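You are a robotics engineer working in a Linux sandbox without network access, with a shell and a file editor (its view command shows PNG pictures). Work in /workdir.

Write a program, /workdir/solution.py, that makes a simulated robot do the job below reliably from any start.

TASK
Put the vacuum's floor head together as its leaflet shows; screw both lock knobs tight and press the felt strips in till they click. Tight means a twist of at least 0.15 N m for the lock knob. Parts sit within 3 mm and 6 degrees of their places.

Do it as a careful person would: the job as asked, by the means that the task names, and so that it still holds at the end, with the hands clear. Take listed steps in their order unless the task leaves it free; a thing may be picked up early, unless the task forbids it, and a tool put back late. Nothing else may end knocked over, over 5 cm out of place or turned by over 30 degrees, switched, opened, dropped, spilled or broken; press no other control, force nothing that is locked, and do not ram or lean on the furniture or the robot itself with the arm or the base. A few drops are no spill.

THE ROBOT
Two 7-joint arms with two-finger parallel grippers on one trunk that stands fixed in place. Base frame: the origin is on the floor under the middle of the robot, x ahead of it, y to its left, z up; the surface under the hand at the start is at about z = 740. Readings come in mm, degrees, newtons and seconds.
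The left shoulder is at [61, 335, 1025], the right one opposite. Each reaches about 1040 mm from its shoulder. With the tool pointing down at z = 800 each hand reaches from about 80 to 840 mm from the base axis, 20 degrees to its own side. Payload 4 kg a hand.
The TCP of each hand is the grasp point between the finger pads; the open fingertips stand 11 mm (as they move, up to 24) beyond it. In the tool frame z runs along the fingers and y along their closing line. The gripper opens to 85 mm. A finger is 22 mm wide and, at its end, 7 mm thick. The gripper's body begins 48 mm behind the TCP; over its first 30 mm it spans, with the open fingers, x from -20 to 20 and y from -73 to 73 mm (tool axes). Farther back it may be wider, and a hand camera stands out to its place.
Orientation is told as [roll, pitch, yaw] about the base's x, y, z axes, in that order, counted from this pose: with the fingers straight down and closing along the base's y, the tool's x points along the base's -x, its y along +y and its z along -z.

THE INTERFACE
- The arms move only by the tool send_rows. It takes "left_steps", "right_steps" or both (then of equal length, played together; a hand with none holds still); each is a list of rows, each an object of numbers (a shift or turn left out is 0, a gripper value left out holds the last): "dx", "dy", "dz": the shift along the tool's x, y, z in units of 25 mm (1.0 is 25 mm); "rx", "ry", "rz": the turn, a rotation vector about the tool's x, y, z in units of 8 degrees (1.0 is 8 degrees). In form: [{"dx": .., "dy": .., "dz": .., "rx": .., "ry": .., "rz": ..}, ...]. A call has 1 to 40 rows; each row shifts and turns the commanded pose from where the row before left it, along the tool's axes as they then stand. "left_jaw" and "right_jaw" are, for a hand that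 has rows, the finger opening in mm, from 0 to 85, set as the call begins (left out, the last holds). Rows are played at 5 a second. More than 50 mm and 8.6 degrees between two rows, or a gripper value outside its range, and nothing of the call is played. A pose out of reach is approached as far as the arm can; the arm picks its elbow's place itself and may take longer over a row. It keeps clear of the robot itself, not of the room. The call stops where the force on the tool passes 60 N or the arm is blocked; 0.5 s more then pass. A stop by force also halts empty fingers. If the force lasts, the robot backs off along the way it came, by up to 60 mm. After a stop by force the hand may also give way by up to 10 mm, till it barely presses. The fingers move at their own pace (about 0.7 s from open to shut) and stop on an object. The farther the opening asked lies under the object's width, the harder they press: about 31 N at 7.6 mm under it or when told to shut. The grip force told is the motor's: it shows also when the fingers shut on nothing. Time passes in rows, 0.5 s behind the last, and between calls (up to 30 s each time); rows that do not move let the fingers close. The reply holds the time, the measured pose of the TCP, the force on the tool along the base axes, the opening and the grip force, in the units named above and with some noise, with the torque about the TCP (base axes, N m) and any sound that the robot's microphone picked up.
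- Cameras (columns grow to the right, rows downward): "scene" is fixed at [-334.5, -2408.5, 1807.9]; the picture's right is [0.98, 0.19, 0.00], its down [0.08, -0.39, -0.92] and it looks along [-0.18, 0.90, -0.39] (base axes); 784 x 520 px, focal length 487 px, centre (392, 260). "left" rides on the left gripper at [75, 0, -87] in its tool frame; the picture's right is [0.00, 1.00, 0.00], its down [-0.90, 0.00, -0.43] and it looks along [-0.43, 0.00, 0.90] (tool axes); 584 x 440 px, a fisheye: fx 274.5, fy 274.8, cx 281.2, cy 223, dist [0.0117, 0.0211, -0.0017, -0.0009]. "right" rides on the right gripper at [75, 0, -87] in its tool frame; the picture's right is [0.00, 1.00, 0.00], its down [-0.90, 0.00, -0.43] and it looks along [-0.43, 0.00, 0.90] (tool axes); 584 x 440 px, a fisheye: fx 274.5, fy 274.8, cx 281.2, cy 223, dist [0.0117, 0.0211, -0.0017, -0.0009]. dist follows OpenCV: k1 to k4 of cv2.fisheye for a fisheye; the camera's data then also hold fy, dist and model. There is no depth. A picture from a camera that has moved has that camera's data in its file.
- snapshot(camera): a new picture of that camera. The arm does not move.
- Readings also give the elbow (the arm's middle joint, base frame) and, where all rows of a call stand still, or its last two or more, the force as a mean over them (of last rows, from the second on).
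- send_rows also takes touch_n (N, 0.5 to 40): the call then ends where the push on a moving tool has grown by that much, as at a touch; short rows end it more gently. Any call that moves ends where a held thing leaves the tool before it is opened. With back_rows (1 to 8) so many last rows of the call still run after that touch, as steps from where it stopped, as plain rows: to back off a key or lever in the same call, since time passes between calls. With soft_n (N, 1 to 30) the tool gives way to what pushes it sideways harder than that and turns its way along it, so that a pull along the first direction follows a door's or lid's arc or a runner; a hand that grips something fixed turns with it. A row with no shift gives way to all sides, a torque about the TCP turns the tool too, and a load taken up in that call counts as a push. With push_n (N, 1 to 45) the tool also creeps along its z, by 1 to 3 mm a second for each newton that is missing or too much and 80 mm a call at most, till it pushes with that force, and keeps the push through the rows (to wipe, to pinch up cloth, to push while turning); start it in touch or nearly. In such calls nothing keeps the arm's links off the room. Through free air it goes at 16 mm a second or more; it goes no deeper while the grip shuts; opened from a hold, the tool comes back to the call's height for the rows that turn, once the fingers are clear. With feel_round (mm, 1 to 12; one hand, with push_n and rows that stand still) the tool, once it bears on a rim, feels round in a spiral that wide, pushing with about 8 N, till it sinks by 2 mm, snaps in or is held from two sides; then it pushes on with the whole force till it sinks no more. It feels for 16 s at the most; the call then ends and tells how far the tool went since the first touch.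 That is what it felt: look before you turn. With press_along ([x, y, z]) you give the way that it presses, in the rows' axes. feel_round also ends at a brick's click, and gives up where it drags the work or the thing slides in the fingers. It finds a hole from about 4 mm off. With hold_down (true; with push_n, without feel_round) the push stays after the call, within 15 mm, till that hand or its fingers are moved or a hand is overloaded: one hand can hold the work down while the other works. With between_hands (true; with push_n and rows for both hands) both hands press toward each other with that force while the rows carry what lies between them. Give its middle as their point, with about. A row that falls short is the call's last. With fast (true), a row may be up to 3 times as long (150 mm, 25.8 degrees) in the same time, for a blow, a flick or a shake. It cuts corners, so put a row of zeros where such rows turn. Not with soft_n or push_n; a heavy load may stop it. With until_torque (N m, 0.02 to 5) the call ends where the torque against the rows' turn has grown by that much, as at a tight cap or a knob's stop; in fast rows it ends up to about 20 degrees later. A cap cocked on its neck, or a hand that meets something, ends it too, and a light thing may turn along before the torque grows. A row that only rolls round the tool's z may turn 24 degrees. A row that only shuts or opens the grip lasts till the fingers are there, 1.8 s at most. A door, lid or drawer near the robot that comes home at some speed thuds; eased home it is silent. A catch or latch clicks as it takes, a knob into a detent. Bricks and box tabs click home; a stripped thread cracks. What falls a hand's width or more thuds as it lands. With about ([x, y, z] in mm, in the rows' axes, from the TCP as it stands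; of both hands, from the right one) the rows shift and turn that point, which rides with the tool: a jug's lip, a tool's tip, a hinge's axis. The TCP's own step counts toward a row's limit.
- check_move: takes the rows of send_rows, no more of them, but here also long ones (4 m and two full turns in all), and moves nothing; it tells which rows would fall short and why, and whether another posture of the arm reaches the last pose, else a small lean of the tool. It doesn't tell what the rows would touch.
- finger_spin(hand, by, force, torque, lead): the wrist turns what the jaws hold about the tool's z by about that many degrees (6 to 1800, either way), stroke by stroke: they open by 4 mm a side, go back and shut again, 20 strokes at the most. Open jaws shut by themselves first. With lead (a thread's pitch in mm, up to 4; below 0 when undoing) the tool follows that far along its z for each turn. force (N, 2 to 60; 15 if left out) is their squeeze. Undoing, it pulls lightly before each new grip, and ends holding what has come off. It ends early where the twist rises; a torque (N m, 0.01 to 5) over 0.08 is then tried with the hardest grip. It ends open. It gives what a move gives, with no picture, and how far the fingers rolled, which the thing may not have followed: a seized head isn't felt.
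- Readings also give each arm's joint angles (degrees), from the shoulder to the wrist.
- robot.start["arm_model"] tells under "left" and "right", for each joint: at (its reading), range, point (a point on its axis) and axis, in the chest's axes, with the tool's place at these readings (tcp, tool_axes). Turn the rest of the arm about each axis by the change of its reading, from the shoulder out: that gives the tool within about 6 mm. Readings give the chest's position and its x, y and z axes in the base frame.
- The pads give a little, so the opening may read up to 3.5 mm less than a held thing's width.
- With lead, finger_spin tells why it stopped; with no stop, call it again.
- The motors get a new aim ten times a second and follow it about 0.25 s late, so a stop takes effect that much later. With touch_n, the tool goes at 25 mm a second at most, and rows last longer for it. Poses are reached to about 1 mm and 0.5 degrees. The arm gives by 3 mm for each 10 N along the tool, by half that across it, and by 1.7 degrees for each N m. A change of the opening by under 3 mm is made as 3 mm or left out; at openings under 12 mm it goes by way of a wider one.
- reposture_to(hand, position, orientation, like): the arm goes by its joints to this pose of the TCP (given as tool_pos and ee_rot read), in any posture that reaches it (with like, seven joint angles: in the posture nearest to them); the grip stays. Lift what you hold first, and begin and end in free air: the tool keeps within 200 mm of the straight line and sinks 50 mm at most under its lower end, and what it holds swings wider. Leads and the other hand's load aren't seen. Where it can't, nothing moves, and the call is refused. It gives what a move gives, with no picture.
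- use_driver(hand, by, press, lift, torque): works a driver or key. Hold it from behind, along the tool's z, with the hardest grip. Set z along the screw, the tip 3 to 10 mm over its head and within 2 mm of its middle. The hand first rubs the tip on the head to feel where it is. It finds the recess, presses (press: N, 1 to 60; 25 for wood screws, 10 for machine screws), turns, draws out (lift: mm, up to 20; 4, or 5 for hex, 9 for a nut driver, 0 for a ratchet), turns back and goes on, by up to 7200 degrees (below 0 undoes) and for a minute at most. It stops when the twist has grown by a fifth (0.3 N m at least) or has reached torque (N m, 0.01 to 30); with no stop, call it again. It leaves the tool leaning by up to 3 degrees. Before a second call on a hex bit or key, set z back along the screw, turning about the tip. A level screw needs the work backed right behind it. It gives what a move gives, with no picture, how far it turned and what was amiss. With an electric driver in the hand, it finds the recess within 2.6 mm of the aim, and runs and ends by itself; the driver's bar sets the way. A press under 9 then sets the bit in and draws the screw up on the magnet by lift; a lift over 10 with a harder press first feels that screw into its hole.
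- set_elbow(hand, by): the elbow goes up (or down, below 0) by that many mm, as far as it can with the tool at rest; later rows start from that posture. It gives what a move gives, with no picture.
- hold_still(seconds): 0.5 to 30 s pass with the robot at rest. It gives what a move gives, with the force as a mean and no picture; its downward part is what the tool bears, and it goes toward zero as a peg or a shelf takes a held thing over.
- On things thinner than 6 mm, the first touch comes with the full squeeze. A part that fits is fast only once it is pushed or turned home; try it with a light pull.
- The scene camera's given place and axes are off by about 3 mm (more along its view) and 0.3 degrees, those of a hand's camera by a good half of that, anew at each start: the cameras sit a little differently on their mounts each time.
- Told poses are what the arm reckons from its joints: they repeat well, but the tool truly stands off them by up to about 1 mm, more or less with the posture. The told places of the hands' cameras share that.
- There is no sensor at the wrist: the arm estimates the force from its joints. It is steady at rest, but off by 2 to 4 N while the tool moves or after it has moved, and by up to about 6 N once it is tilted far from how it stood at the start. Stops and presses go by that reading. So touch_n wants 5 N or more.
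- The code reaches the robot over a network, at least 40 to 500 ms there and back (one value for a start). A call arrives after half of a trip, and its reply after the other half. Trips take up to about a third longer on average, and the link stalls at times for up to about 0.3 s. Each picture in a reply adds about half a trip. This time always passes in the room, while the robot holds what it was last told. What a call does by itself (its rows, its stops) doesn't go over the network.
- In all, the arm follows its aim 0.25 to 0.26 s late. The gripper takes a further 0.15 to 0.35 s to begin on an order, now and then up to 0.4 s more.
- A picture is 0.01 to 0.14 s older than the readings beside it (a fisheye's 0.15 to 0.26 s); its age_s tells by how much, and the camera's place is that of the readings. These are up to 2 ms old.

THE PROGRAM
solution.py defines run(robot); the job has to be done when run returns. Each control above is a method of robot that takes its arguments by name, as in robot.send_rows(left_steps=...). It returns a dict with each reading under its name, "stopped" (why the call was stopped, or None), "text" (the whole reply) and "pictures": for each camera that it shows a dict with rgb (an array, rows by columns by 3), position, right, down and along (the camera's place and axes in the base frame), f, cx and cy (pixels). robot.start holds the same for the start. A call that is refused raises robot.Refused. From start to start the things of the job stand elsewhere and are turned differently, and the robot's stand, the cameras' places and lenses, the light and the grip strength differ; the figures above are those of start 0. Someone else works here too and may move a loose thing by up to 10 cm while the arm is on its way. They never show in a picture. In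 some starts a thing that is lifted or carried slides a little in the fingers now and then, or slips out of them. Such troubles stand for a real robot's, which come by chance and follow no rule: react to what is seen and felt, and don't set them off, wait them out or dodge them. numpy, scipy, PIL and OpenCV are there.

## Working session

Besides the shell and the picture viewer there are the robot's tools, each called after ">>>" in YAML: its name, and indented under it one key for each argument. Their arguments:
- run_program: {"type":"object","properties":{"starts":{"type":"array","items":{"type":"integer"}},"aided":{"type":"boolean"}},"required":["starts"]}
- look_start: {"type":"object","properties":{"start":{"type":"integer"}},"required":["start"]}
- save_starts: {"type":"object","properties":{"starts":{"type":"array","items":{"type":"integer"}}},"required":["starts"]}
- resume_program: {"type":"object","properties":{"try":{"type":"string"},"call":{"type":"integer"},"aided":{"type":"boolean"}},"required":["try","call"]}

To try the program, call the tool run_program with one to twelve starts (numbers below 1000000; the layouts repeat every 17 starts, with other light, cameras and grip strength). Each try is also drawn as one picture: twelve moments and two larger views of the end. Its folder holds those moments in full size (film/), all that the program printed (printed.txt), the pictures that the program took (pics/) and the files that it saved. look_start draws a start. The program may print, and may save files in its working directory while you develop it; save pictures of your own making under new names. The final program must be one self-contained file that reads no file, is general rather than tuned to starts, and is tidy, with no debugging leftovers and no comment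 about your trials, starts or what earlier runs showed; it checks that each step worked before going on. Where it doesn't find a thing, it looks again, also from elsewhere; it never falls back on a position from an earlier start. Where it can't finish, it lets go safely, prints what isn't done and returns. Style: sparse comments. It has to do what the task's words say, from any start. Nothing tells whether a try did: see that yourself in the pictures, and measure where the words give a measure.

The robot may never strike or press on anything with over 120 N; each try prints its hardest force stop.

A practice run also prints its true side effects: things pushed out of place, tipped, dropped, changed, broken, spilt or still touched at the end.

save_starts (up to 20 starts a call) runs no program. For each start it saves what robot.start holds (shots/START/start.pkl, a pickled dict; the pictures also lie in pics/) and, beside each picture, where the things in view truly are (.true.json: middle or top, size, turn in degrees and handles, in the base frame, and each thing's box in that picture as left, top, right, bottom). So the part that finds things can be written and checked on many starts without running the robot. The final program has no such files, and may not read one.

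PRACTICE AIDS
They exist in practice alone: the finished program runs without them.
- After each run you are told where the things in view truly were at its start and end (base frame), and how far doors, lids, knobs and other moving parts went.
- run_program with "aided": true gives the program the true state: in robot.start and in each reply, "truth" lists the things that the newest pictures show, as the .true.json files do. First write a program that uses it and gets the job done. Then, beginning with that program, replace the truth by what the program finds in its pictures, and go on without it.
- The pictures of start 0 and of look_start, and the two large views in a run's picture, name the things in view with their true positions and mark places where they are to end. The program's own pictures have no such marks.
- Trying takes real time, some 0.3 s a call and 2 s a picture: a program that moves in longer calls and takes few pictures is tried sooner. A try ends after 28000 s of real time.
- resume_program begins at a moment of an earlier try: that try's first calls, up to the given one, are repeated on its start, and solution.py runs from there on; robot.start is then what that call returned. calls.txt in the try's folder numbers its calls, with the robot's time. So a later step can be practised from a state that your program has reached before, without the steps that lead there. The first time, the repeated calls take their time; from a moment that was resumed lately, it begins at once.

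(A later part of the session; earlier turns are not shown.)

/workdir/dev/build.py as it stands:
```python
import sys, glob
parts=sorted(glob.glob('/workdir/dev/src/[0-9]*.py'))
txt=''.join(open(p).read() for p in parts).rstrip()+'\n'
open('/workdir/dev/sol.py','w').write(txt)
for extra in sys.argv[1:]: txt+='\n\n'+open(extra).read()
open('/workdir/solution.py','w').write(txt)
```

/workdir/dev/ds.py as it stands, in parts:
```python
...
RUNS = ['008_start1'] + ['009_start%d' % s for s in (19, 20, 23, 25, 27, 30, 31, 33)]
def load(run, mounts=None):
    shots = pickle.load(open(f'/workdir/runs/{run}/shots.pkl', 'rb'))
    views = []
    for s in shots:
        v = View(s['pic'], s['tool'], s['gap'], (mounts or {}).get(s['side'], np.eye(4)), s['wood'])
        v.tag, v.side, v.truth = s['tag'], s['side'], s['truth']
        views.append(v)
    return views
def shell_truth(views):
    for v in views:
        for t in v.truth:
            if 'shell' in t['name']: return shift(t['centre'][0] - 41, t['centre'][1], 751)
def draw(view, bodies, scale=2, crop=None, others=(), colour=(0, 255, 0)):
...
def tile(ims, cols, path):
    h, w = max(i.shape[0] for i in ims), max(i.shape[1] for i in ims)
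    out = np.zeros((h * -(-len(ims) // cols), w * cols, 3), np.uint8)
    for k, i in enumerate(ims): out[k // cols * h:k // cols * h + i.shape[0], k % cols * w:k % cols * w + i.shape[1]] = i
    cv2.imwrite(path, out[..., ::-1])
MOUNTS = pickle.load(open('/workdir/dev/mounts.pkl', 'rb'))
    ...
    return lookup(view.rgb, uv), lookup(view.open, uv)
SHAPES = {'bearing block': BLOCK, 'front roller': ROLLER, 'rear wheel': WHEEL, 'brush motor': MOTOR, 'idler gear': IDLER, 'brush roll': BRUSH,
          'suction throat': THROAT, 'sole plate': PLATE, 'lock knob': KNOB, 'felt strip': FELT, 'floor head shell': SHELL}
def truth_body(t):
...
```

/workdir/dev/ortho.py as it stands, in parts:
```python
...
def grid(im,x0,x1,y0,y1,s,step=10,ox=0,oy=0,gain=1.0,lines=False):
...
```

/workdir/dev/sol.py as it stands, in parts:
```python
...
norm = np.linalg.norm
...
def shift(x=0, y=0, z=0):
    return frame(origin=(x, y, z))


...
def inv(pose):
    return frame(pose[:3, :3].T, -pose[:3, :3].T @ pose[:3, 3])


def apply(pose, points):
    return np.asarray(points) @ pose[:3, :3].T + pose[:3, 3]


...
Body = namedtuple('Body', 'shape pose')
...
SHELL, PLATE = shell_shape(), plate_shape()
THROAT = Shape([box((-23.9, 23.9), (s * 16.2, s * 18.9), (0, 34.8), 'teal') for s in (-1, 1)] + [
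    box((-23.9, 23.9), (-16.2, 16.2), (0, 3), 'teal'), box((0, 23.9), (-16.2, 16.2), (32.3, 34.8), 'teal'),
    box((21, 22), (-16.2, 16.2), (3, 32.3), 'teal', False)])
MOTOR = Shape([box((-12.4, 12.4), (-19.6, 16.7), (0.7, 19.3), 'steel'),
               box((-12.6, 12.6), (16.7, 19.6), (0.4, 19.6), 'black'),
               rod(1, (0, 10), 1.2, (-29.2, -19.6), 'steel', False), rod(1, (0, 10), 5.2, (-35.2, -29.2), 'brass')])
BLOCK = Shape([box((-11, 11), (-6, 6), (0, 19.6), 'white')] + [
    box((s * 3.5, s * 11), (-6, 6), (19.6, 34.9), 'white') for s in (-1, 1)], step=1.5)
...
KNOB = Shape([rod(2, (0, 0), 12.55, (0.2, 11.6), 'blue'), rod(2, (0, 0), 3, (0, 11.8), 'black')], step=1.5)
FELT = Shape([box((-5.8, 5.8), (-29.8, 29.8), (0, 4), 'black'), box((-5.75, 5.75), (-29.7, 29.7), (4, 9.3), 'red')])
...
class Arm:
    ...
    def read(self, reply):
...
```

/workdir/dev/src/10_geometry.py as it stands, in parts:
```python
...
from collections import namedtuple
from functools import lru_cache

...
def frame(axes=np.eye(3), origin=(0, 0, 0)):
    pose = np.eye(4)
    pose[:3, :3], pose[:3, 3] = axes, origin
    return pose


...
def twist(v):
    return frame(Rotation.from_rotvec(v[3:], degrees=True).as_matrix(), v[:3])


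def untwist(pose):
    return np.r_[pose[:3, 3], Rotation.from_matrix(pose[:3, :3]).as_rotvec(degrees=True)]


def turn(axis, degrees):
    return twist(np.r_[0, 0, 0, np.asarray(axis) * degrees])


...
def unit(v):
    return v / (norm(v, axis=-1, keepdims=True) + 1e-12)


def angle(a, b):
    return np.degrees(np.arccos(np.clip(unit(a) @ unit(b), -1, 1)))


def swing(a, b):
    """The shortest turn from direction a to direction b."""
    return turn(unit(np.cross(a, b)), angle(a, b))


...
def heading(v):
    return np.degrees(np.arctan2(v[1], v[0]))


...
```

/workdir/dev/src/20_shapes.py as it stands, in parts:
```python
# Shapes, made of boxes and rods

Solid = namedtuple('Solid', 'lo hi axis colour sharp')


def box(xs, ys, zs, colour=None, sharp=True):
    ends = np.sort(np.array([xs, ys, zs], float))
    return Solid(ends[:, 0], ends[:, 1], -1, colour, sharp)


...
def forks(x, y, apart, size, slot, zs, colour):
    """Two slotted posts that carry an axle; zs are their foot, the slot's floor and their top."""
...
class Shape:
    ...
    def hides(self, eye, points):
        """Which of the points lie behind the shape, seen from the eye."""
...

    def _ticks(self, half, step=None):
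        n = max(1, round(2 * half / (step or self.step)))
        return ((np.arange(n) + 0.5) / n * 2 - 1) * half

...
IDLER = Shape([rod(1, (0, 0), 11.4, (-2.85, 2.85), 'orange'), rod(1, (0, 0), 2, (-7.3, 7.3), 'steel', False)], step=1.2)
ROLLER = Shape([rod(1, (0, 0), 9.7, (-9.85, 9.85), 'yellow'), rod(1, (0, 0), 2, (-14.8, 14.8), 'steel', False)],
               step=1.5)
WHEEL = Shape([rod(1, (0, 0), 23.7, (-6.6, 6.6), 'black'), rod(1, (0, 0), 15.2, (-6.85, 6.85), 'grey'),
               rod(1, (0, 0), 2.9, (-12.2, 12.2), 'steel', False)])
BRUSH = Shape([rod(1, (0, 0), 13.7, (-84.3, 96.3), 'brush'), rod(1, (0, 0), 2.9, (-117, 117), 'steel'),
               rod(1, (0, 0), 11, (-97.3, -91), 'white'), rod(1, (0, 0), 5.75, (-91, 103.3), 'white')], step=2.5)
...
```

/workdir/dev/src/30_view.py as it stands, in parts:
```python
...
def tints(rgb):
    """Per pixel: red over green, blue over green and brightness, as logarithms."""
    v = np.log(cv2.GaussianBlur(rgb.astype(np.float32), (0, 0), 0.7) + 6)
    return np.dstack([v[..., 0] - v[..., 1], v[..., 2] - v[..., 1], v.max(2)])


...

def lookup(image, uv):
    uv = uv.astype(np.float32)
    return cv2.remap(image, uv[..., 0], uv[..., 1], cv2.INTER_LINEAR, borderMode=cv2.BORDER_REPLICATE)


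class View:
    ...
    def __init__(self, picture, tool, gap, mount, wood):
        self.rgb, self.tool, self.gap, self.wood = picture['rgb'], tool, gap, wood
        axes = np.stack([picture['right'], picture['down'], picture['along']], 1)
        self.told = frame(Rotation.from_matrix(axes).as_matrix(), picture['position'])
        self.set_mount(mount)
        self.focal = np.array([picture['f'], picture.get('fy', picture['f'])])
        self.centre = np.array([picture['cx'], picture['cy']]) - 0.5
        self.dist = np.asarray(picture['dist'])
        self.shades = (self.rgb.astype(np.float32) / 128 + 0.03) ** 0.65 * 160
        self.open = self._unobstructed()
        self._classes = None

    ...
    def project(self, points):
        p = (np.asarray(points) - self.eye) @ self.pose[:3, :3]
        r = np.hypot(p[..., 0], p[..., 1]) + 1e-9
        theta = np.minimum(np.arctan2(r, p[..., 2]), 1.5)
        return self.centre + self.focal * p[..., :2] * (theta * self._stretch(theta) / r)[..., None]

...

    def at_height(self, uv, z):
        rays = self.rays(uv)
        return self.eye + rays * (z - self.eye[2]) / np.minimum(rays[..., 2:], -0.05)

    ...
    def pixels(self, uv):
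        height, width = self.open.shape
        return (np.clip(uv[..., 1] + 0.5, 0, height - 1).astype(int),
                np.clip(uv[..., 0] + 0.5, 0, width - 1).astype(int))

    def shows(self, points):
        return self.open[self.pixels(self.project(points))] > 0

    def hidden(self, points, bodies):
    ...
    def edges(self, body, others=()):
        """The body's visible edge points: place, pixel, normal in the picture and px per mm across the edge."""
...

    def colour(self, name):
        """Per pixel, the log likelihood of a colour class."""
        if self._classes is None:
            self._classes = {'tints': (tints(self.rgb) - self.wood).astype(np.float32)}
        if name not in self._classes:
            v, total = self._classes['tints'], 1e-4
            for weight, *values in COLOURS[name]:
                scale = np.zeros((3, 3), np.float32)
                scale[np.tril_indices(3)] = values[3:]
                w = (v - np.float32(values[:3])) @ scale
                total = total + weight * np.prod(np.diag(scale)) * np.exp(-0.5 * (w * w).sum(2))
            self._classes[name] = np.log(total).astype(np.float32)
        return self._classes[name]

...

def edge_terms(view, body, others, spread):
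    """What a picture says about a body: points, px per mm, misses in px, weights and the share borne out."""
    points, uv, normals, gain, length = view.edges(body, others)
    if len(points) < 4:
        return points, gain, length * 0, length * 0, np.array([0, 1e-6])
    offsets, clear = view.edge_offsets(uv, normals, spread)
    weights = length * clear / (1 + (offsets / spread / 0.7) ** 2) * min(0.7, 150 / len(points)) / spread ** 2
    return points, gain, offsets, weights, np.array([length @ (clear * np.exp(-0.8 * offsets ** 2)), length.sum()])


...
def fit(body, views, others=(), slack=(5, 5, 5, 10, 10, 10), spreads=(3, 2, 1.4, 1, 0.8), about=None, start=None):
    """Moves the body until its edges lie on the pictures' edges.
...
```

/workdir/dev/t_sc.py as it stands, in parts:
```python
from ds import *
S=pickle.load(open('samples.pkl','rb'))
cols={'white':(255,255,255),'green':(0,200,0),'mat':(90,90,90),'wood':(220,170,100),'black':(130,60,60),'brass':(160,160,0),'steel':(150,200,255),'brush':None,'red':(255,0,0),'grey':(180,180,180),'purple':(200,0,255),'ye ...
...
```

View /tmp/a.png

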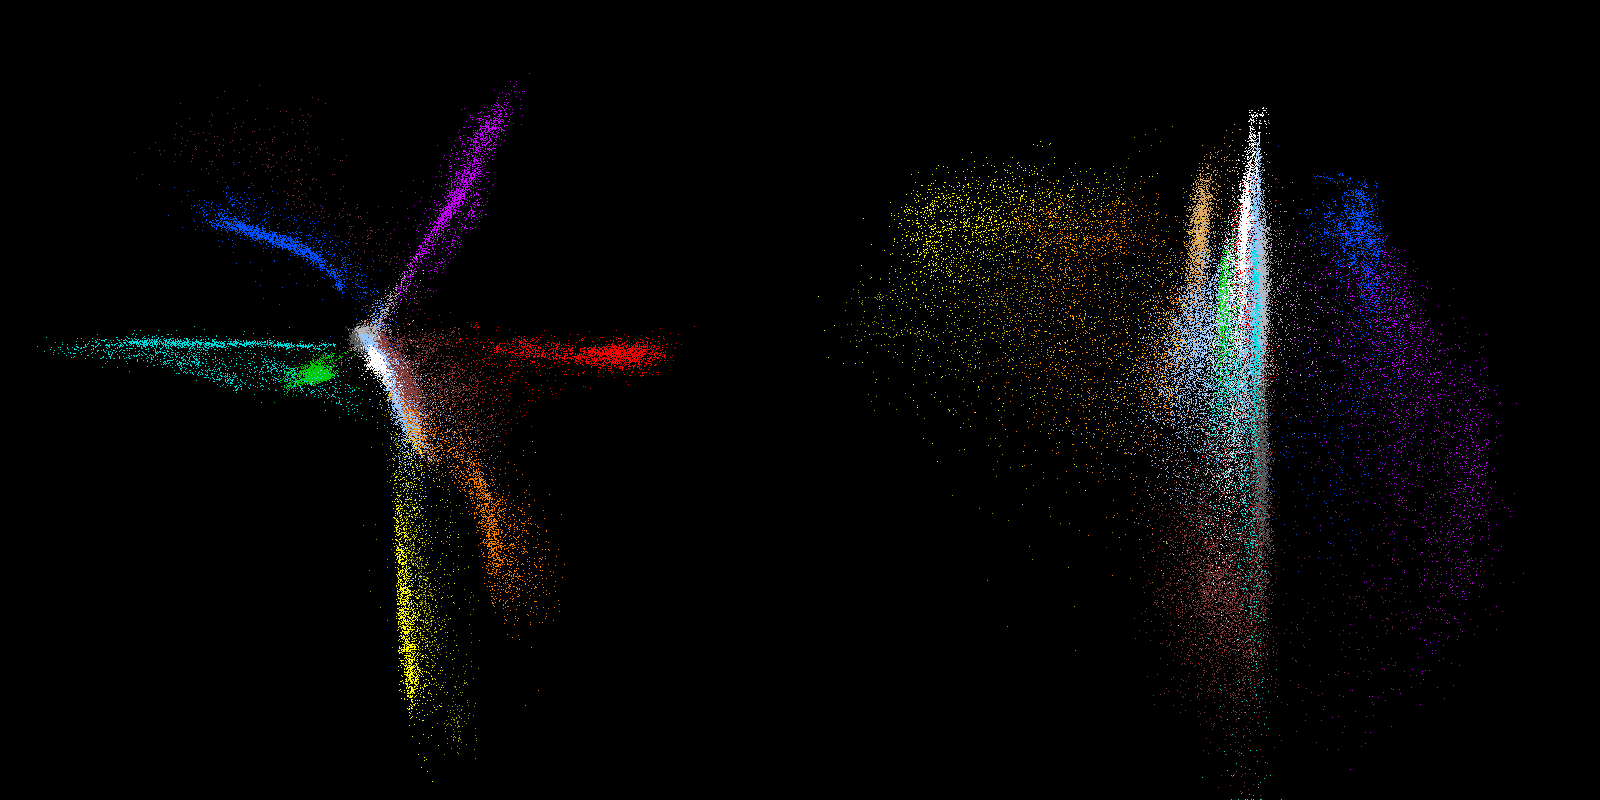

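```bash
cd /workdir/dev; cat > t_gmm.py <<'E'
from ds import *
from collections import defaultdict
S=pickle.load(open('samples.pkl','rb'))
C=defaultdict(list)
rng=np.random.default_rng(0)
for (n,c),x in S.items():
    c=str(c)
    if (n,c) in (('lock knob','black'),('sole plate','black')): continue
    if c=='steel' and n!='brush motor': x=x[rng.permutation(len(x))[:500]]
    if c=='mat': c='grey'
    C[c].append(x[rng.permutation(len(x))[:6000]])
K=dict(wood=2,green=1,grey=2,purple=2,teal=2,steel=2,black=2,brass=1,white=2,orange=2,yellow=2,blue=2,red=2,brush=3)
def em(x,k):
    best=None
    for trial in range(6):
        mu=x[rng.permutation(len(x))[:k]].copy(); cov=np.array([np.cov(x.T)]*k); w=np.ones(k)/k
        for it in range(50):
            ll=np.stack([w[j]*np.exp(-.5*np.einsum('ni,ij,nj->n',x-mu[j],np.linalg.inv(cov[j]),x-mu[j]))/np.sqrt(np.linalg.det(cov[j])) for j in range(k)],1)
            tot=ll.sum(1)+0.05
            r=ll/tot[:,None]
            w=r.sum(0)/r.sum()
            for j in range(k):
                mu[j]=r[:,j]@x/r[:,j].sum(); d=x-mu[j]; cov[j]=(d*r[:,j:j+1]).T@d/r[:,j].sum()+np.diag([.018,.018,.13])**2
        sc=np.log(tot).mean()
        if best is None or sc>best[0]: best=(sc,w,mu,cov)
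    return best
lines=[]
for c,k in K.items():
    sc,w,mu,cov=em(np.vstack(C[c]).astype(float),k)
    rows=[]
    for j in np.argsort(-w):
        L=np.linalg.cholesky(np.linalg.inv(cov[j]*1.2))
        rows.append('('+', '.join([f'{w[j]:.2g}' if k>1 else '1']+[f'{m:.2f}'.replace('-0.00','0.00') for m in mu[j]]+[f'{m:.1f}'.replace('-0.0','0.0') for m in L[np.tril_indices(3)]])+')')
    head=f"    '{c}': ["
    lines.append(head+(',\n'+' '*len(head)).join(rows)+'],')
txt="# Colours as Gaussian mixtures over tints less the board's tint: weight, mean and whitening matrix\n\nCOLOURS = {\n"+'\n'.join(lines)+'\n}\n\n\n'
open('src/25_colours.py','w').write(txt); print(txt)
E
python3 t_gmm.py; python3 build.py; python3 - <<'E'
from ds import *
cols={'white':(255,255,255),'green':(0,120,0),'wood':(120,90,50),'black':(0,0,0),'brass':(160,160,0),'steel':(150,200,255),'red':(255,0,0),'grey':(130,130,130),'purple':(200,0,255),'yellow':(255,255,0),'orange':(255,128,0),'blue':(0,80,255),'teal':(0,220,220)}
ims=[]
for run,k in (('009_start31',6),('009_start20',-15),('009_start33',-20)):
    v=load(run,MOUNTS[run])[k]
    t=time.time();L=np.stack([v.colour(c) for c in cols]);print(time.time()-t)
    lab=np.array(list(cols.values()),np.uint8)[L.argmax(0)]
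    lab[L.max(0)<-4]=(255,150,150)
    ims+=[v.rgb,lab*v.open[...,None]]
tile(ims[::2]+ims[1::2],3,'/tmp/a.png')
E
```

```text
# Colours as Gaussian mixtures over tints less the board's tint: weight, mean and whitening matrix

COLOURS = {
    'wood': [(0.94, 0.00, 0.00, 0.02, 37.7, 13.2, 24.5, 0.8, -1.4, 4.3),
             (0.056, -0.03, 0.05, -0.03, 34.7, 11.2, 12.7, 1.3, -2.7, 2.2)],
    'green': [(1, -0.42, 0.13, -0.34, 18.8, -7.0, 26.2, -1.6, -1.0, 4.2)],
    'grey': [(0.74, -0.17, 0.30, -0.54, 31.6, 8.4, 29.1, -0.9, 0.2, 2.0),
             (0.26, -0.04, 0.15, -0.72, 21.2, 7.9, 5.3, -0.3, -0.7, 2.8)],
    'purple': [(0.71, 0.28, 1.02, -0.60, 24.4, -13.9, 4.8, -0.4, 1.9, 2.3),
               (0.29, 0.32, 1.08, -1.17, 14.3, -5.7, 4.4, -1.3, 0.8, 2.0)],
    'teal': [(0.6, -1.01, 0.27, -0.85, 3.1, 0.8, 29.6, -0.7, -0.3, 1.5),
             (0.4, -0.80, 0.15, -0.88, 4.6, 15.4, 13.1, -1.1, -1.5, 2.8)],
    'steel': [(0.64, -0.15, 0.28, -0.11, 38.2, 13.2, 30.5, 0.2, -0.2, 2.5),
              (0.36, 0.00, 0.00, -0.58, 23.2, 8.0, 8.1, 0.3, -0.9, 3.1)],
    'black': [(0.77, -0.06, 0.21, -1.60, 19.1, 10.7, 8.8, 0.2, -0.4, 2.1),
              (0.23, 0.18, 0.00, -1.42, 7.1, 0.5, 5.6, 0.3, 0.1, 1.7)],
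    'brass': [(1, 0.14, -0.92, -0.32, 15.2, 2.4, 2.1, 1.9, -0.7, 2.8)],
    'white': [(0.85, -0.12, 0.21, 0.00, 33.3, 15.4, 23.6, 0.3, -2.1, 2.7),
              (0.15, -0.03, 0.10, -0.77, 19.0, 8.2, 15.6, -0.4, 0.4, 2.0)],
    'orange': [(0.56, 0.47, -0.66, -0.14, 19.6, 5.1, 4.5, 2.5, -1.1, 3.2),
               (0.44, 0.26, -0.27, -0.58, 9.9, 7.9, 4.4, 0.2, -1.0, 2.8)],
    'yellow': [(0.74, 0.04, -1.09, 0.05, 31.6, 2.1, 3.6, 2.1, -1.3, 4.0),
               (0.26, 0.09, -0.55, -0.47, 22.2, 2.1, 2.2, 2.0, -0.5, 3.2)],
    'blue': [(0.83, -0.63, 0.80, -0.02, 11.3, 20.2, 11.0, 0.0, 1.4, 3.9),
             (0.17, -0.27, 0.61, -0.88, 14.3, 10.1, 4.7, 1.3, 0.0, 2.4)],
    'red': [(0.87, 1.00, 0.23, -0.15, 4.8, 4.2, 21.9, 1.4, 0.1, 3.5),
            (0.13, 0.45, 0.17, -0.93, 4.3, 2.5, 8.2, 0.1, -0.7, 1.6)],
    'brush': [(0.62, -0.11, 0.27, -1.21, 26.9, 1.6, 27.7, 0.3, 0.6, 1.6),
              (0.22, 0.66, 0.23, -0.68, 3.9, 13.2, 21.8, -0.9, 1.0, 2.0),
              (0.16, -0.01, 0.20, -1.70, 9.5, 2.8, 11.1, -0.7, -0.6, 2.9)],
}



0.14473819732666016
0.14492154121398926
0.1423039436340332
```

View /tmp/a.png

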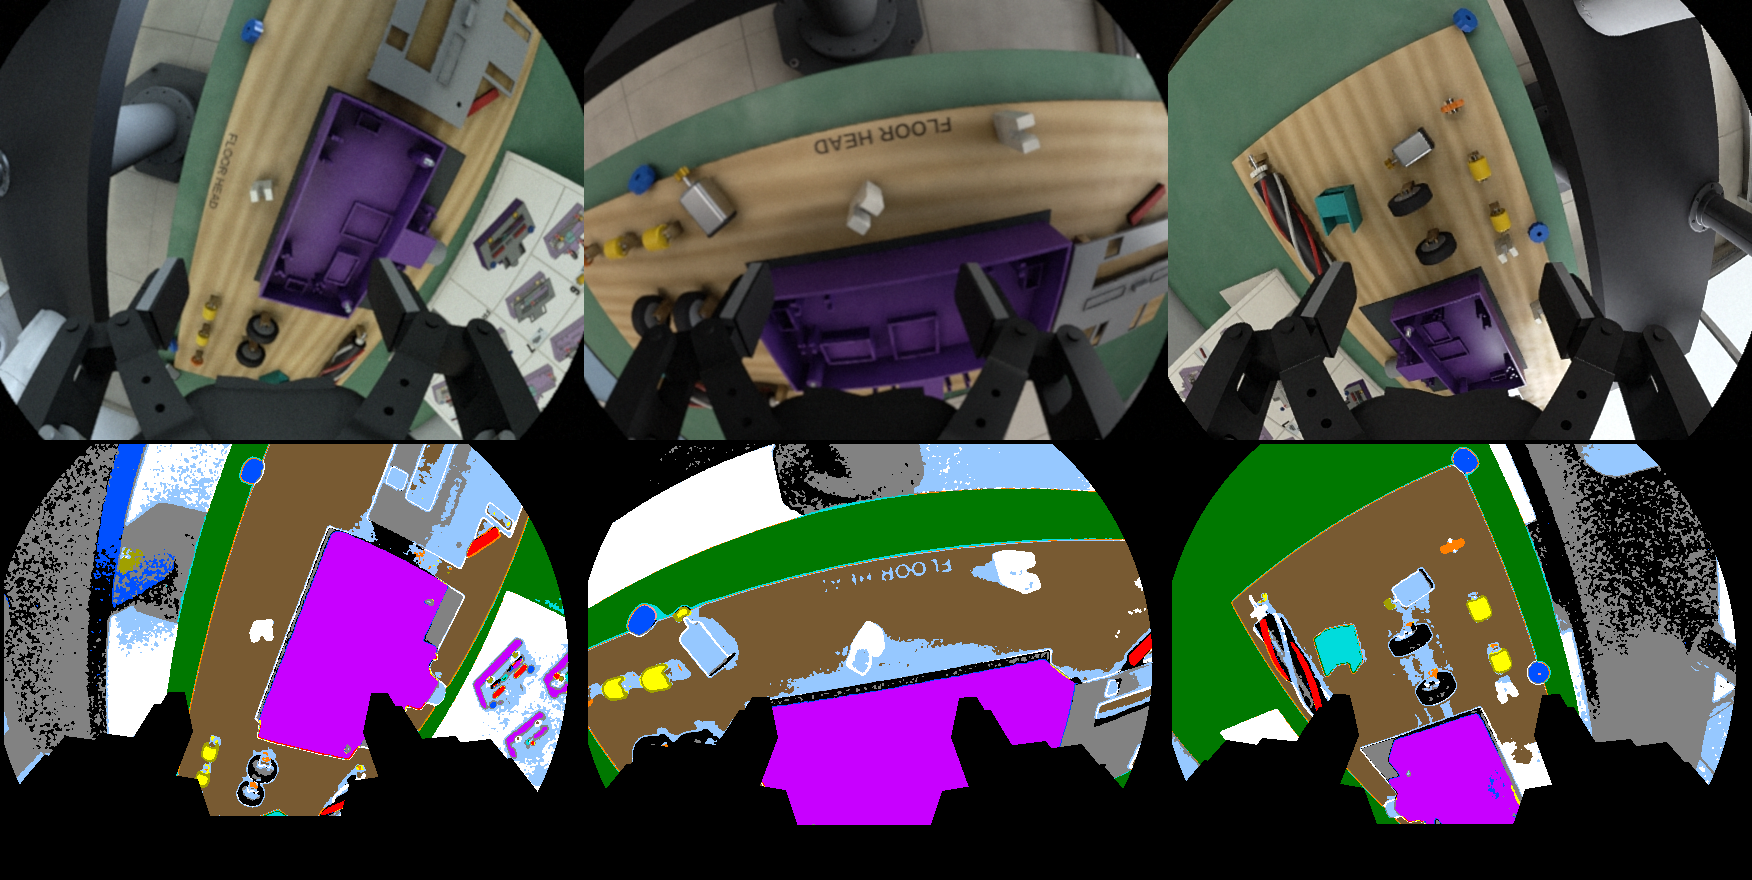

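```bash
cd /workdir/dev; cat > t_lab2.py <<'E'
from ds import *
S=pickle.load(open('samples.pkl','rb')); out=[]; gr=[]
rng=np.random.default_rng(0)
for run in RUNS:
    vs=load(run,MOUNTS[run]); T=shell_truth(vs)
    for v in vs[::2]:
        ts=[t for t in v.truth if t['name'] in SHAPES]
        bodies=[truth_body(t) for t in ts]+[Body(SHELL,T),Body(PLATE,T@shift(25,278,12))]
        cover=np.zeros(v.open.shape,np.uint8)
        for t,b in zip(ts+[dict(tilt=0)]*2,bodies):
            r=6 if b.shape in (SHELL,PLATE) else 4 if not (t['tilt'] and b.shape in (THROAT,MOTOR,BLOCK,KNOB,FELT)) else 14
            for u in v.project(apply(b.pose,b.shape.skin)).astype(int): cv2.circle(cover,(int(u[0]),int(u[1])),r,1,-1)
        near=cv2.dilate(cover,np.ones((25,25),np.uint8))
        tv=tints(v.rgb)-v.wood
        P=np.c_[rng.uniform(-155,170,4000),rng.uniform(-405,405,4000),np.full(4000,-2)]
        P=P[~((abs(P[:,1])<135)&(P[:,0]>-75)&(P[:,0]<130))]
        P=apply(T,P); px=v.pixels(v.project(P))
        out.append(tv[px][(v.open[px]>0)&(cover[px]==0)&(near[px]>0)&(norm(P-v.eye,axis=1)<380)])
x=np.vstack(out); print(len(x),np.median(x,0),x.std(0),np.percentile(x[:,2],[1,5,25]))
S[('near','wood')]=x; S[('near2','wood')]=x[x[:,2]<-.4]
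pickle.dump(S,open('samples.pkl','wb'))
E
python3 t_lab2.py; sed -i "s/    if c=='mat': c='grey'/    if n=='near2': x=x[:2000]/; s/K=dict(wood=2,green=1,/K=dict(wood=3,green=1,mat=1,/" t_gmm.py; python3 t_gmm.py | head -10
python3 - <<'E'
from ds import *
for run,name in (('009_start31','suction throat'),('009_start30','lock knob')):
    last=None
    for k,v in enumerate(load(run)):
        p=[tuple(t['centre']) for t in v.truth if t['name']==name and t['centre'][1]<0]
        if p and p!=last: print(run,k,v.tag,v.side,p,v.tool[:3,3]); last=p
E
```

```text
55361 [ 0.   -0.01 -0.06] [0.04 0.06 0.29] [-1.2  -0.64 -0.23]
# Colours as Gaussian mixtures over tints less the board's tint: weight, mean and whitening matrix

COLOURS = {
    'wood': [(0.84, 0.00, -0.01, -0.05, 37.4, 11.8, 23.0, 0.6, -1.7, 3.5),
             (0.14, 0.03, -0.07, -0.45, 30.2, 11.3, 10.6, 0.9, -2.3, 2.1),
             (0.026, 0.08, -0.07, -1.11, 20.6, 1.3, 12.5, -0.2, -0.6, 2.5)],
    'green': [(1, -0.42, 0.13, -0.34, 18.8, -7.0, 26.2, -1.6, -1.0, 4.2)],
    'mat': [(1, -0.20, 0.31, -1.05, 32.1, 4.0, 30.8, -0.6, 0.6, 3.1)],
    'grey': [(0.77, -0.15, 0.29, -0.36, 32.6, 14.2, 22.4, 0.7, -1.3, 2.8),
             (0.23, -0.01, 0.12, -0.69, 20.2, 6.0, 4.5, -0.2, -0.9, 2.6)],
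009_start31 0 cal left [(532.0, -243.0, 766.0)] [527.8 114.3 897.6]
009_start31 42 suction throat right [(561.0, -147.0, 766.0)] [ 537.1 -248.1  845.1]
009_start30 0 cal left [(540.0, -290.0, 755.0)] [527.7  62.8 897.2]
009_start30 47 lock knob right [(479.0, -296.0, 755.0)] [ 544.3 -283.2  834.8]
```

```bash
cd /workdir/dev; python3 - <<'E'
p='/workdir/dev/src/30_view.py'
s=open(p).read()
i=s.index('    def colour(self, name):'); j=s.index('def edge_terms')
s=s[:i]+'''    def odds(self, name):
        """Per pixel, from -1 to 1: is it this colour rather than another?"""
        if not self._odds:
            v = (tints(self.rgb) - self.wood).astype(np.float32)
            fits = {colour: likelihood(v, mixture) for colour, mixture in COLOURS.items()}
            for colour, own in fits.items():
                alike = {c for group in ALIKE if colour in group for c in group} | {colour}
                rival = np.max([f for c, f in fits.items() if c not in alike and c != 'brush'], axis=0)
                self._odds[colour] = (np.tanh(np.log(own / (rival + 0.01)) / 3) * self.open * 127).astype(np.int8)
        return self._odds[name] / np.float32(127)


'''+s[j:]
s=s.replace("self._classes = None","self._odds = {}")
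s=s.replace('''def lookup(image, uv):''','''def likelihood(v, mixture):
    total = np.float32(1e-5)
    for weight, *values in mixture:
        whiten = np.zeros((3, 3), np.float32)
        whiten[np.tril_indices(3)] = values[3:]
        w = cv2.transform(v, np.c_[whiten.T, -whiten.T @ values[:3]])
        total = total + weight * np.prod(np.diag(whiten)) * np.exp(cv2.transform(w * w, np.full((1, 3), -0.5)))
    return total


def lookup(image, uv):''')
open(p,'w').write(s)
p='/workdir/dev/t_gmm.py'
s=open(p).read()
s=s.replace("""+'\\n}\\n\\n\\n'""","""+'''
}
ALIKE = [('white', 'steel', 'grey'), ('brass', 'yellow'), ('brass', 'orange'), ('black', 'mat'),
         ('brush', 'black', 'mat'), ('brush', 'red'), ('brush', 'white', 'steel', 'grey')]


'''""")
open(p,'w').write(s)
p='/workdir/dev/src/20_shapes.py'
s=open(p).read()
s=s.replace('''    def _ticks(self''','''    @cached_property
    def sample(self):
        """Some skin points with normal, area and colour, and from which of the DIRECTIONS each one is seen."""
        count = min(len(self.skin), 900 if self.radius > 100 else 350)
        pick = np.linspace(0, len(self.skin) - 1, count).astype(int)
        pick = np.random.default_rng(0).permutation(len(self.skin))[pick]
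        points, normals = self.skin[pick], self.normals[pick]
        seen = [(normals @ way < 0.15) | ~self.hides(self.middle + 2000 * way, points + 0.5 * normals)
                for way in DIRECTIONS]
        return points, normals, self.areas[pick] * len(self.skin) / count, self.colours[pick], np.array(seen)

    def _ticks(self''')
s=s.replace("# Shapes, made of boxes and rods\n","""# Shapes, made of boxes and rods

def spread_directions(n):
    z, t = 1 - (2 * np.arange(n) + 1) / n, np.arange(n) * np.pi * (3 - 5 ** 0.5)
    return np.c_[np.sqrt(1 - z * z) * np.cos(t), np.sqrt(1 - z * z) * np.sin(t), z]


DIRECTIONS = spread_directions(120)
""").replace("DIRECTIONS = spread_directions(120)\n\nSolid","DIRECTIONS = spread_directions(120)\nSolid")
s=s.rstrip()+'''


def board_shape():
    """The board with its mat and cradles, in the frame of the shell as it first lies."""
    c = 'wood'
    solids = [box((-160, 175), (-410, 410), (-11, -2), c), box((-71, 126), (-131, 131), (-2, 0), 'mat')]
    solids += forks(118, -278, 108, (8, 4), 3.5, (-2, 19, 25), c) + forks(-117, -330, 5.4, (6, 2), 2.6, (-2, 16, 21), c)
    for y in (-195, -260):
        solids += forks(-117, y, 12.6, (6, 2), 2.6, (-2, 16, 21), c) + forks(-37, y, 10, (7, 2.2), 3.5, (-2, 22, 28), c)
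    return Shape(solids, step=8)


BOARD = board_shape()
TABLE = Shape([box((-400, 500), (-700, 700), (-40, -11), 'green', False)], step=200)


'''
open(p,'w').write(s)
p='/workdir/dev/src/10_geometry.py'
s=open(p).read()
s=s.replace("from functools import lru_cache","from functools import cached_property, lru_cache")
open(p,'w').write(s)
E
cat > src/40_find.py <<'E'
# Finding things

def twists(vs):
    poses = np.tile(np.eye(4), (len(vs), 1, 1))
    poses[:, :3, :3], poses[:, :3, 3] = Rotation.from_rotvec(vs[:, 3:], degrees=True).as_matrix(), vs[:, :3]
    return poses


class Evidence:
    """The colour maps of a shape round a place, with what other bodies hide there blanked out."""

    def __init__(self, shape, place, views, others, reach=15):
        self.shape, self.others, self.views, self.maps = shape, others, [], []
        self.names, self.index = np.unique(shape.sample[3], return_inverse=True)
        for view in views:
            uv = np.dstack(np.meshgrid(*(np.arange(0, n, 2) for n in view.open.shape[::-1])))
            sight = place - view.eye
            rays = view.coarse_rays @ view.pose[:3, :3].T
            near = (rays @ unit(sight) > np.cos(np.arctan((shape.radius + reach) / norm(sight))))
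            near &= view.open[::2, ::2] > 0
            if near.sum() < 20:
                continue
            near[near] = ~view.hidden(view.at_height(uv[near], place[2]), others)
            near = cv2.erode(cv2.resize(near.astype(np.uint8), view.open.shape[::-1]), np.ones((2, 2)))
            self.views.append(view)
            self.maps.append(np.array([view.odds(name) * near for name in self.names]))

    def match(self, poses):
        """For each pose: the area covered with the right colours less that with wrong ones, and the whole area."""
        points, normals, areas, _, seen = self.shape.sample
        axes = poses[:, :3, :3].astype(np.float32)
        world = np.float32(points) @ axes.transpose(0, 2, 1) + np.float32(poses[:, None, :3, 3])
        score, whole = np.zeros(len(poses)), np.full(len(poses), 1e-6)
        for view, maps in zip(self.views, self.maps):
            eye = np.einsum('nij,ni->nj', axes, view.eye - poses[:, :3, 3])
            sight = eye[:, None] - points
            weight = np.maximum((sight * normals).sum(2), 0) / norm(sight, axis=2) ** 3 * 150 ** 2 * areas
            weight *= seen[((eye - self.shape.middle) @ DIRECTIONS.T).argmax(1)]
            values = maps[(self.index, *view.pixels(view.project(world)))]
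            score += (weight * values).sum(1)
            whole += (weight * (values != 0)).sum(1)
        return score, whole

    def middle(self, place):
        """Where the rays through the middle of the colour patch meet."""
        guess = place
        for _ in range(4):
            matrix = np.diag([1e-3, 1e-3, 0.15])
            vector = matrix @ guess
            for view, maps in zip(self.views, self.maps):
                rows, columns = np.nonzero(maps.max(0) > 0.3)
                rays = view.rays(np.c_[columns, rows])
                rays = rays[norm(np.cross(rays, place - view.eye), axis=1) < self.shape.radius]
                if len(rays) > 10:
                    across = np.eye(3) - np.outer(*[unit(rays.mean(0))] * 2)
                    matrix, vector = matrix + across, vector + across @ view.eye
            place = np.linalg.solve(matrix, vector)
        return place

    def sift(self, pose, slack, about=None, rounds=7):
        """Improves the pose by drawing poses round it and keeping the best."""
        about = shift(*apply(pose, self.shape.middle)) if about is None else about
        rng, mean, root = np.random.default_rng(0), np.zeros(6), np.diag(np.array(slack, float))
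        for _ in range(rounds):
            vs = mean + rng.standard_normal((70, 6)) @ root.T
            score, whole = self.match(about @ twists(vs) @ inv(about) @ pose)
            best = vs[np.argsort(0.002 * whole.mean() * ((vs / slack) ** 2).sum(1) - score)[:12]]
            root = np.linalg.cholesky(0.7 * (best - mean).T @ (best - mean) / 12 + 0.15 * root @ root.T)
            mean = best.mean(0)
        return about @ twist(mean) @ inv(about) @ pose


Finding = namedtuple('Finding', 'pose colour edges area')


def finding(evidence, pose, slack, about=None):
    """Refines a pose by colours, then by edges."""
    about = shift(*apply(pose, evidence.shape.middle)) if about is None else about
    pose, support = fit(Body(evidence.shape, pose), evidence.views, evidence.others, slack, (2, 1.4, 1, 0.8, 0.8),
                        about, evidence.sift(pose, slack, about))
    (score,), (whole,) = evidence.match(pose[None])
    return Finding(pose, score / whole, support, score)


def search(shape, place, views, others, floor):
    """The best pose of a thing that lies near the place, whichever way up. floor gives the height under a point."""
    evidence = Evidence(shape, place, views, others)
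    place = evidence.middle(place)
    evidence = Evidence(shape, place, views, others)
    ups = np.vstack([np.eye(3), -np.eye(3) + 1e-4, spread_directions(70)])
    poses = np.array([[shift(*place) @ turn(Z, yaw) @ swing(up, Z) @ shift(*-shape.middle)
                       for yaw in range(0, 360, 20)] for up in ups])
    for row in poses[:6]:
        row[:, 2, 3] += floor(place) - apply(row[0], shape.skin)[:, 2].min()
    scores = evidence.match(poses.reshape(-1, 4, 4))[0].reshape(len(ups), -1)
    scores[2] += 0.05 * np.abs(scores).max()
    tried, found = [], []
    for flat, rows, count in ((True, slice(0, 6), 7), (False, slice(6, None), 7)):
        for k in np.argsort(-scores[rows].ravel()):
            pose = poses[rows].reshape(-1, 4, 4)[k]
            if all(apart(shape, pose, other)[1] > 28 for other in tried):
                tried.append(pose)
                slack = (4, 4, 0.6, 0.3, 0.3, 10) if flat else (4, 4, 4, 12, 12, 12)
                found.append((finding(evidence, pose, slack), flat))
                count -= 1
                if not count:
                    break
        tried = []
    most = max(max(f.area for f, _ in found), 1)

    def merit(entry):
        f, flat = entry
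        lowest = apply(f.pose, shape.skin)
        sunk = (floor(lowest) - lowest[:, 2]).max()
        return f.area / most + 1.2 * f.edges + 0.05 * flat + 0.05 * (upright(shape, f.pose)[2, 2] > 0.6) - 0.02 * max(
            abs(sunk) - 2, 0)

    best = max(found, key=merit)[0]
    return best._replace(pose=upright(shape, best.pose))


def twins(shape):
    """The turns that leave a shape looking the same, besides spinning a round one."""
    half_turns = {MOTOR: [Y], BLOCK: [Z], FELT: [Z], KNOB: [X], IDLER: [Z], ROLLER: [Z], WHEEL: [Z]}.get(shape, [])
    return [np.eye(4)] + [shift(*shape.middle) @ turn(axis, 180) @ shift(*-shape.middle) for axis in half_turns]


SPIN_AXIS = {KNOB: Z, IDLER: Y, ROLLER: Y, WHEEL: Y, BRUSH: Y}


def nearest_twin(shape, pose, other):
    """The pose that looks the same and is turned least from the other one."""
    poses = [pose @ twin for twin in twins(shape)]
    if shape in SPIN_AXIS:
        axis = SPIN_AXIS[shape]
        poses = [frame((swing(other[:3, :3] @ axis, p[:3, :3] @ axis) @ other)[:3, :3], p[:3, 3]) for p in poses]
    return max(poses, key=lambda p: np.trace(p[:3, :3].T @ other[:3, :3]))


def upright(shape, pose):
    pose = max((pose @ twin for twin in twins(shape)), key=lambda p: p[2, 2] + 1e-3 * p[1, 1])
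    if SPIN_AXIS.get(shape) is Y:
        pose = nearest_twin(shape, pose, turn(Z, heading(pose[:3, 1]) - 90))
    return pose


def apart(shape, a, b):
    """Distance and angle between two poses of a shape."""
    a = nearest_twin(shape, a, b)
    return norm(apply(a, shape.middle) - apply(b, shape.middle)), norm(untwist(inv(a) @ b)[3:])


def spots(shape, views, others, grid, count):
    """The places on a level grid where the pictures agree most on a patch of the shape's colours."""
    points, total, seen = grid.reshape(-1, 3), 0, 0.7
    for view in views:
        open_ = view.shows(points) & (norm(points - view.eye, axis=1) < 430)
        open_[open_] = ~view.hidden(points[open_], others)
        odds = np.max([view.odds(name) for name in set(shape.colours)], axis=0)
        total = total + open_ * (odds[view.pixels(view.project(points))] + 1) / 2
        seen = seen + open_
    share = (total / seen).reshape(grid.shape[:2]).astype(np.float32)
    cell = norm(grid[0, 1] - grid[0, 0])
    patch = cv2.GaussianBlur(share, (0, 0), 5 / cell) - cv2.GaussianBlur(share, (0, 0), shape.radius / cell)
    peaks = np.argwhere((patch == cv2.dilate(patch, np.ones((7, 7)))) & (patch > 0.06))
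    return [grid[i, j] for i, j in sorted(peaks, key=lambda p: -patch[tuple(p)])[:count]]


E
python3 - <<'E'
p='/workdir/dev/src/30_view.py'
s=open(p).read()
s=s.replace('''    def at_height(self''','''    @cached_property
    def coarse_rays(self):
        """The rays of every second pixel, in the camera's axes."""
        return self.rays(np.dstack(np.meshgrid(*(np.arange(0, n, 2) for n in self.open.shape[::-1])))) @ self.pose[:3, :3]

    def at_height(self''')
open(p,'w').write(s)
E
python3 t_gmm.py >/dev/null; python3 build.py; cat > t_close.py <<'E'
from ds import *
def floor_of(T):
    def floor(p):
        q=apply(inv(T),p)
        return np.where((q[...,0]>-160)&(q[...,0]<175)&(abs(q[...,1])<410),749,740)
    return floor
if __name__=='__main__':
  ims=[]
  for run in sys.argv[1:] or RUNS:
    vs=load(run,MOUNTS[run]); T=shell_truth(vs)
    close=[v for v in vs if v.tag in SHAPES]
    for k in range(0,len(close),3):
        g=close[k:k+3]; name=g[0].tag
        mid=g[0].at_height(g[0].project(apply(g[0].tool,[75-180*np.sin(np.radians(22)),0,-87+180*np.cos(np.radians(22))])),755)
        ts=[t for v in g for t in v.truth if t['name']==name]
        t=min(ts,key=lambda t:norm(t['centre']-mid))
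        if norm(t['centre']-mid)>30: print('moved'); continue
        others=[Body(SHELL,T),Body(PLATE,T@shift(25,278,12))]+[truth_body(u) for u in g[0].truth if u['name'] in('rear wheel','brush roll','front roller','idler gear')]
        t0=time.time()
        f=search(SHAPES[name],np.array(t['centre'])+[3,-3,2],g[::2],others,floor_of(T))
        tb=truth_body(t); S=tb.shape
        d=apply(f.pose,S.middle)-t['centre']
        print(run[4:],name[:12].ljust(12),d.round(1),'tilt',t['tilt'],round(angle(f.pose[:3,2],Z),1),'ang',round(apart(S,f.pose,tb.pose)[1],1),'col %.2f edge %.2f'%(f.colour,f.edges),'%.1fs'%(time.time()-t0),flush=True)
        if t['tilt'] or f.edges<.5: ims+=[draw(v,[Body(S,f.pose)],2,110,others) for v in g[::2]]
  tile(ims,8,'/tmp/a.png')
E
python3 t_close.py
```

```text
start1 bearing bloc [-0.1  0.2 -0.5] tilt 90 90.0 ang 90.5 col 0.93 edge 0.77 1.1s
start1 lock knob    [-0.3  0.1 -0.3] tilt 0 0.0 ang 0.0 col 0.79 edge 0.75 1.1s
start1 felt strip   [-0.5 -0.1 -1.1] tilt 14 12.0 ang 12.0 col 0.85 edge 0.83 0.9s
start1 felt strip   [-0.6 -0.  -1. ] tilt 0 0.1 ang 0.4 col 0.88 edge 0.86 0.9s
start1 bearing bloc [ 1.1 -0.1  1.4] tilt 0 0.1 ang 0.2 col 0.86 edge 0.79 1.0s
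start1 brush motor  [ 1.7 -0.4 -0.8] tilt 0 0.2 ang 0.3 col 0.59 edge 0.66 1.0s
start1 suction thro [ 2.2 -0.1 -2.2] tilt 16 70.2 ang 70.2 col 0.87 edge 0.32 1.0s
start1 lock knob    [ 1.4 -0.4 -0. ] tilt 0 0.0 ang 0.0 col 0.76 edge 0.72 1.0s
start19 bearing bloc [0.  0.4 0.7] tilt 0 0.2 ang 0.4 col 0.84 edge 0.75 0.9s
start19 bearing bloc [ 0.3  0.6 -0.2] tilt 90 90.0 ang 97.6 col 0.89 edge 0.85 0.9s
start19 felt strip   [-0.1  0.2 -0.7] tilt 0 0.1 ang 0.1 col 0.89 edge 0.84 0.9s
start19 felt strip   [ 0.3  0.3 -0.7] tilt 0 0.1 ang 0.2 col 0.91 edge 0.87 0.9s
start19 brush motor  [-0.6  0.  -1.3] tilt 0 0.2 ang 0.2 col 0.58 edge 0.65 1.0s
start19 suction thro [-0.   0.5  0.6] tilt 0 0.1 ang 0.5 col 0.99 edge 0.79 1.0s
start19 lock knob    [-0.1  0.8 -0. ] tilt 0 0.1 ang 0.1 col 0.76 edge 0.73 1.0s
start19 lock knob    [-0.2  0.6  0.4] tilt 0 0.1 ang 0.1 col 0.75 edge 0.78 1.0s
start20 bearing bloc [-0.3 -0.5  0.8] tilt 0 0.2 ang 0.4 col 0.92 edge 0.68 0.9s
start20 felt strip   [ 0.1 -0.3 -0.4] tilt 0 0.1 ang 0.8 col 0.92 edge 0.75 0.9s
start20 felt strip   [ 0.2 -0.3 -0.6] tilt 0 0.1 ang 0.3 col 0.92 edge 0.86 0.9s
start20 bearing bloc [-0.1  0.8 -0.3] tilt 0 0.1 ang 0.1 col 0.79 edge 0.61 1.3s
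start20 brush motor  [-0.4  1.3 -0.7] tilt 0 0.3 ang 1.0 col 0.20 edge 0.56 1.1s
start20 suction thro [ 0.6  0.2 -1.1] tilt 0 0.3 ang 0.6 col 0.89 edge 0.78 1.0s
start20 lock knob    [ 0.5  0.3 -1.6] tilt 50 51.0 ang 51.0 col 0.77 edge 0.54 1.0s
start20 lock knob    [ 0.5 -0.4 -0.6] tilt 0 0.1 ang 0.1 col 0.78 edge 0.70 1.1s
start23 bearing bloc [ 0.1 -0.1  1.5] tilt 0 0.1 ang 0.8 col 0.88 edge 0.87 1.0s
start23 bearing bloc [-0.1  0.   2. ] tilt 0 0.1 ang 0.4 col 0.87 edge 0.79 0.9s
start23 lock knob    [0.1 0.  0.9] tilt 0 0.1 ang 0.1 col 0.79 edge 0.77 1.1s
start23 felt strip   [-0.4 -0.1  0.5] tilt 0 0.1 ang 0.1 col 0.90 edge 0.88 1.0s
start23 felt strip   [-0.6  0.2  0.1] tilt 90 90.0 ang 90.0 col 0.57 edge 0.72 0.9s
start23 brush motor  [-0.2 -0.5 -0.7] tilt 0 0.2 ang 0.4 col 0.47 edge 0.70 1.1s
start23 suction thro [0.4 5.1 0.6] tilt 20 123.2 ang 148.4 col 0.95 edge 0.18 1.1s
start23 lock knob    [-0.7  0.1  0.2] tilt 0 0.1 ang 0.1 col 0.77 edge 0.70 1.1s
start25 bearing bloc [-15.3   2.4   1.5] tilt 90 90.0 ang 90.0 col 0.93 edge 0.32 1.0s
start25 bearing bloc [-0.9  0.7  2.1] tilt 0 0.2 ang 0.2 col 0.82 edge 0.74 1.0s
start25 felt strip   [-1.   0.4  1.6] tilt 0 0.1 ang 0.7 col 0.84 edge 0.91 0.9s
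start25 felt strip   [-1.   0.2  1.6] tilt 0 0.1 ang 0.3 col 0.86 edge 0.92 0.9s
start25 brush motor  [-0.2 -0.2  0.1] tilt 17 17.1 ang 17.2 col 0.49 edge 0.66 1.0s
start25 suction thro [-0.3 -0.2  0.4] tilt 0 0.3 ang 0.3 col 0.84 edge 0.81 1.1s
start25 lock knob    [-0.1 -0.2  0.4] tilt 0 0.0 ang 0.0 col 0.76 edge 0.78 1.1s
start25 lock knob    [-0.1 -0.3  0.7] tilt 0 0.1 ang 0.1 col 0.77 edge 0.76 1.0s
start27 bearing bloc [ 0.5 -0.4  2.9] tilt 0 0.6 ang 0.7 col 0.85 edge 0.67 1.0s
start27 lock knob    [ 0.9 -0.6  0.5] tilt 0 0.0 ang 0.0 col 0.76 edge 0.66 1.1s
start27 felt strip   [ 1.3 -0.4  0.1] tilt 18 20.1 ang 20.1 col 0.88 edge 0.80 0.8s
start27 felt strip   [ 0.5 -0.4  1.2] tilt 0 3.1 ang 3.2 col 0.92 edge 0.86 0.9s
start27 bearing bloc [0.7 0.3 1.6] tilt 0 0.1 ang 0.6 col 0.54 edge 0.68 1.1s
start27 brush motor  [0.8 0.8 1.9] tilt 0 90.0 ang 90.0 col 0.50 edge 0.59 1.0s
start27 suction thro [0.9 0.5 1.6] tilt 0 0.2 ang 0.2 col 0.79 edge 0.84 1.0s
start27 lock knob    [0.7 0.6 1.2] tilt 0 0.0 ang 0.0 col 0.69 edge 0.68 0.9s
start30 bearing bloc [ 1.  -0.1  0.9] tilt 0 0.0 ang 0.2 col 0.79 edge 0.76 0.9s
start30 lock knob    [1.  0.4 1.4] tilt 0 0.1 ang 0.1 col 0.77 edge 0.77 1.0s
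start30 felt strip   [1.3 0.1 0.1] tilt 0 0.1 ang 0.5 col 0.94 edge 0.89 0.9s
start30 felt strip   [ 1.1 -0.   0.7] tilt 0 3.9 ang 3.9 col 0.94 edge 0.89 0.9s
start30 bearing bloc [0.5 1.2 2.1] tilt 0 0.2 ang 0.5 col 0.25 edge 0.71 0.9s
start30 brush motor  [1.2 0.8 0.5] tilt 0 0.1 ang 0.1 col 0.41 edge 0.56 0.9s
start30 suction thro [-1.3  1.   1.7] tilt 15 77.0 ang 178.7 col 0.75 edge 0.42 1.0s
start30 lock knob    [1.1 0.3 1.3] tilt 0 69.5 ang 69.5 col 0.19 edge 0.33 1.2s
start31 bearing bloc [0.  0.8 1.9] tilt 0 0.2 ang 0.4 col 0.89 edge 0.69 1.1s
start31 bearing bloc [-0.1  1.   1.1] tilt 0 0.1 ang 1.6 col 0.80 edge 0.72 1.0s
start31 lock knob    [-0.9  0.3 -0. ] tilt 52 53.0 ang 53.0 col 0.78 edge 0.59 1.1s
start31 felt strip   [-0.   0.2 -0.2] tilt 0 2.9 ang 2.9 col 0.93 edge 0.85 1.0s
start31 felt strip   [-0.1  0.5 -0.4] tilt 0 0.1 ang 0.3 col 0.91 edge 0.86 0.9s
start31 brush motor  [-0.4  1.3  1.1] tilt 32 38.0 ang 38.1 col 0.21 edge 0.49 1.0s
moved
start31 lock knob    [-2.7 -0.8  2.6] tilt 50 24.8 ang 24.8 col 0.68 edge 0.52 1.0s
start33 bearing bloc [-0.5  1.1  0.7] tilt 0 0.2 ang 0.4 col 0.90 edge 0.74 1.1s
start33 felt strip   [-33.2   7.9  21.9] tilt 90 107.8 ang 120.5 col -0.06 edge 0.06 1.0s
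start33 felt strip   [-0.7  0.4  0.6] tilt 0 0.1 ang 0.3 col 0.90 edge 0.87 1.1s
start33 bearing bloc [-0.7  1.3  1. ] tilt 0 0.1 ang 0.7 col 0.80 edge 0.75 1.1s
start33 brush motor  [ 0.5  1.4 -1.5] tilt 0 0.2 ang 0.4 col 0.47 edge 0.72 1.1s
start33 suction thro [-0.3  1.   0.2] tilt 0 179.8 ang 179.9 col 0.71 edge 0.79 1.1s
start33 lock knob    [-0.8  1.1  0.2] tilt 0 0.1 ang 0.1 col 0.75 edge 0.80 1.1s
start33 lock knob    [-1.1  1.1  0.2] tilt 44 51.8 ang 51.8 col 0.80 edge 0.56 1.1s
```

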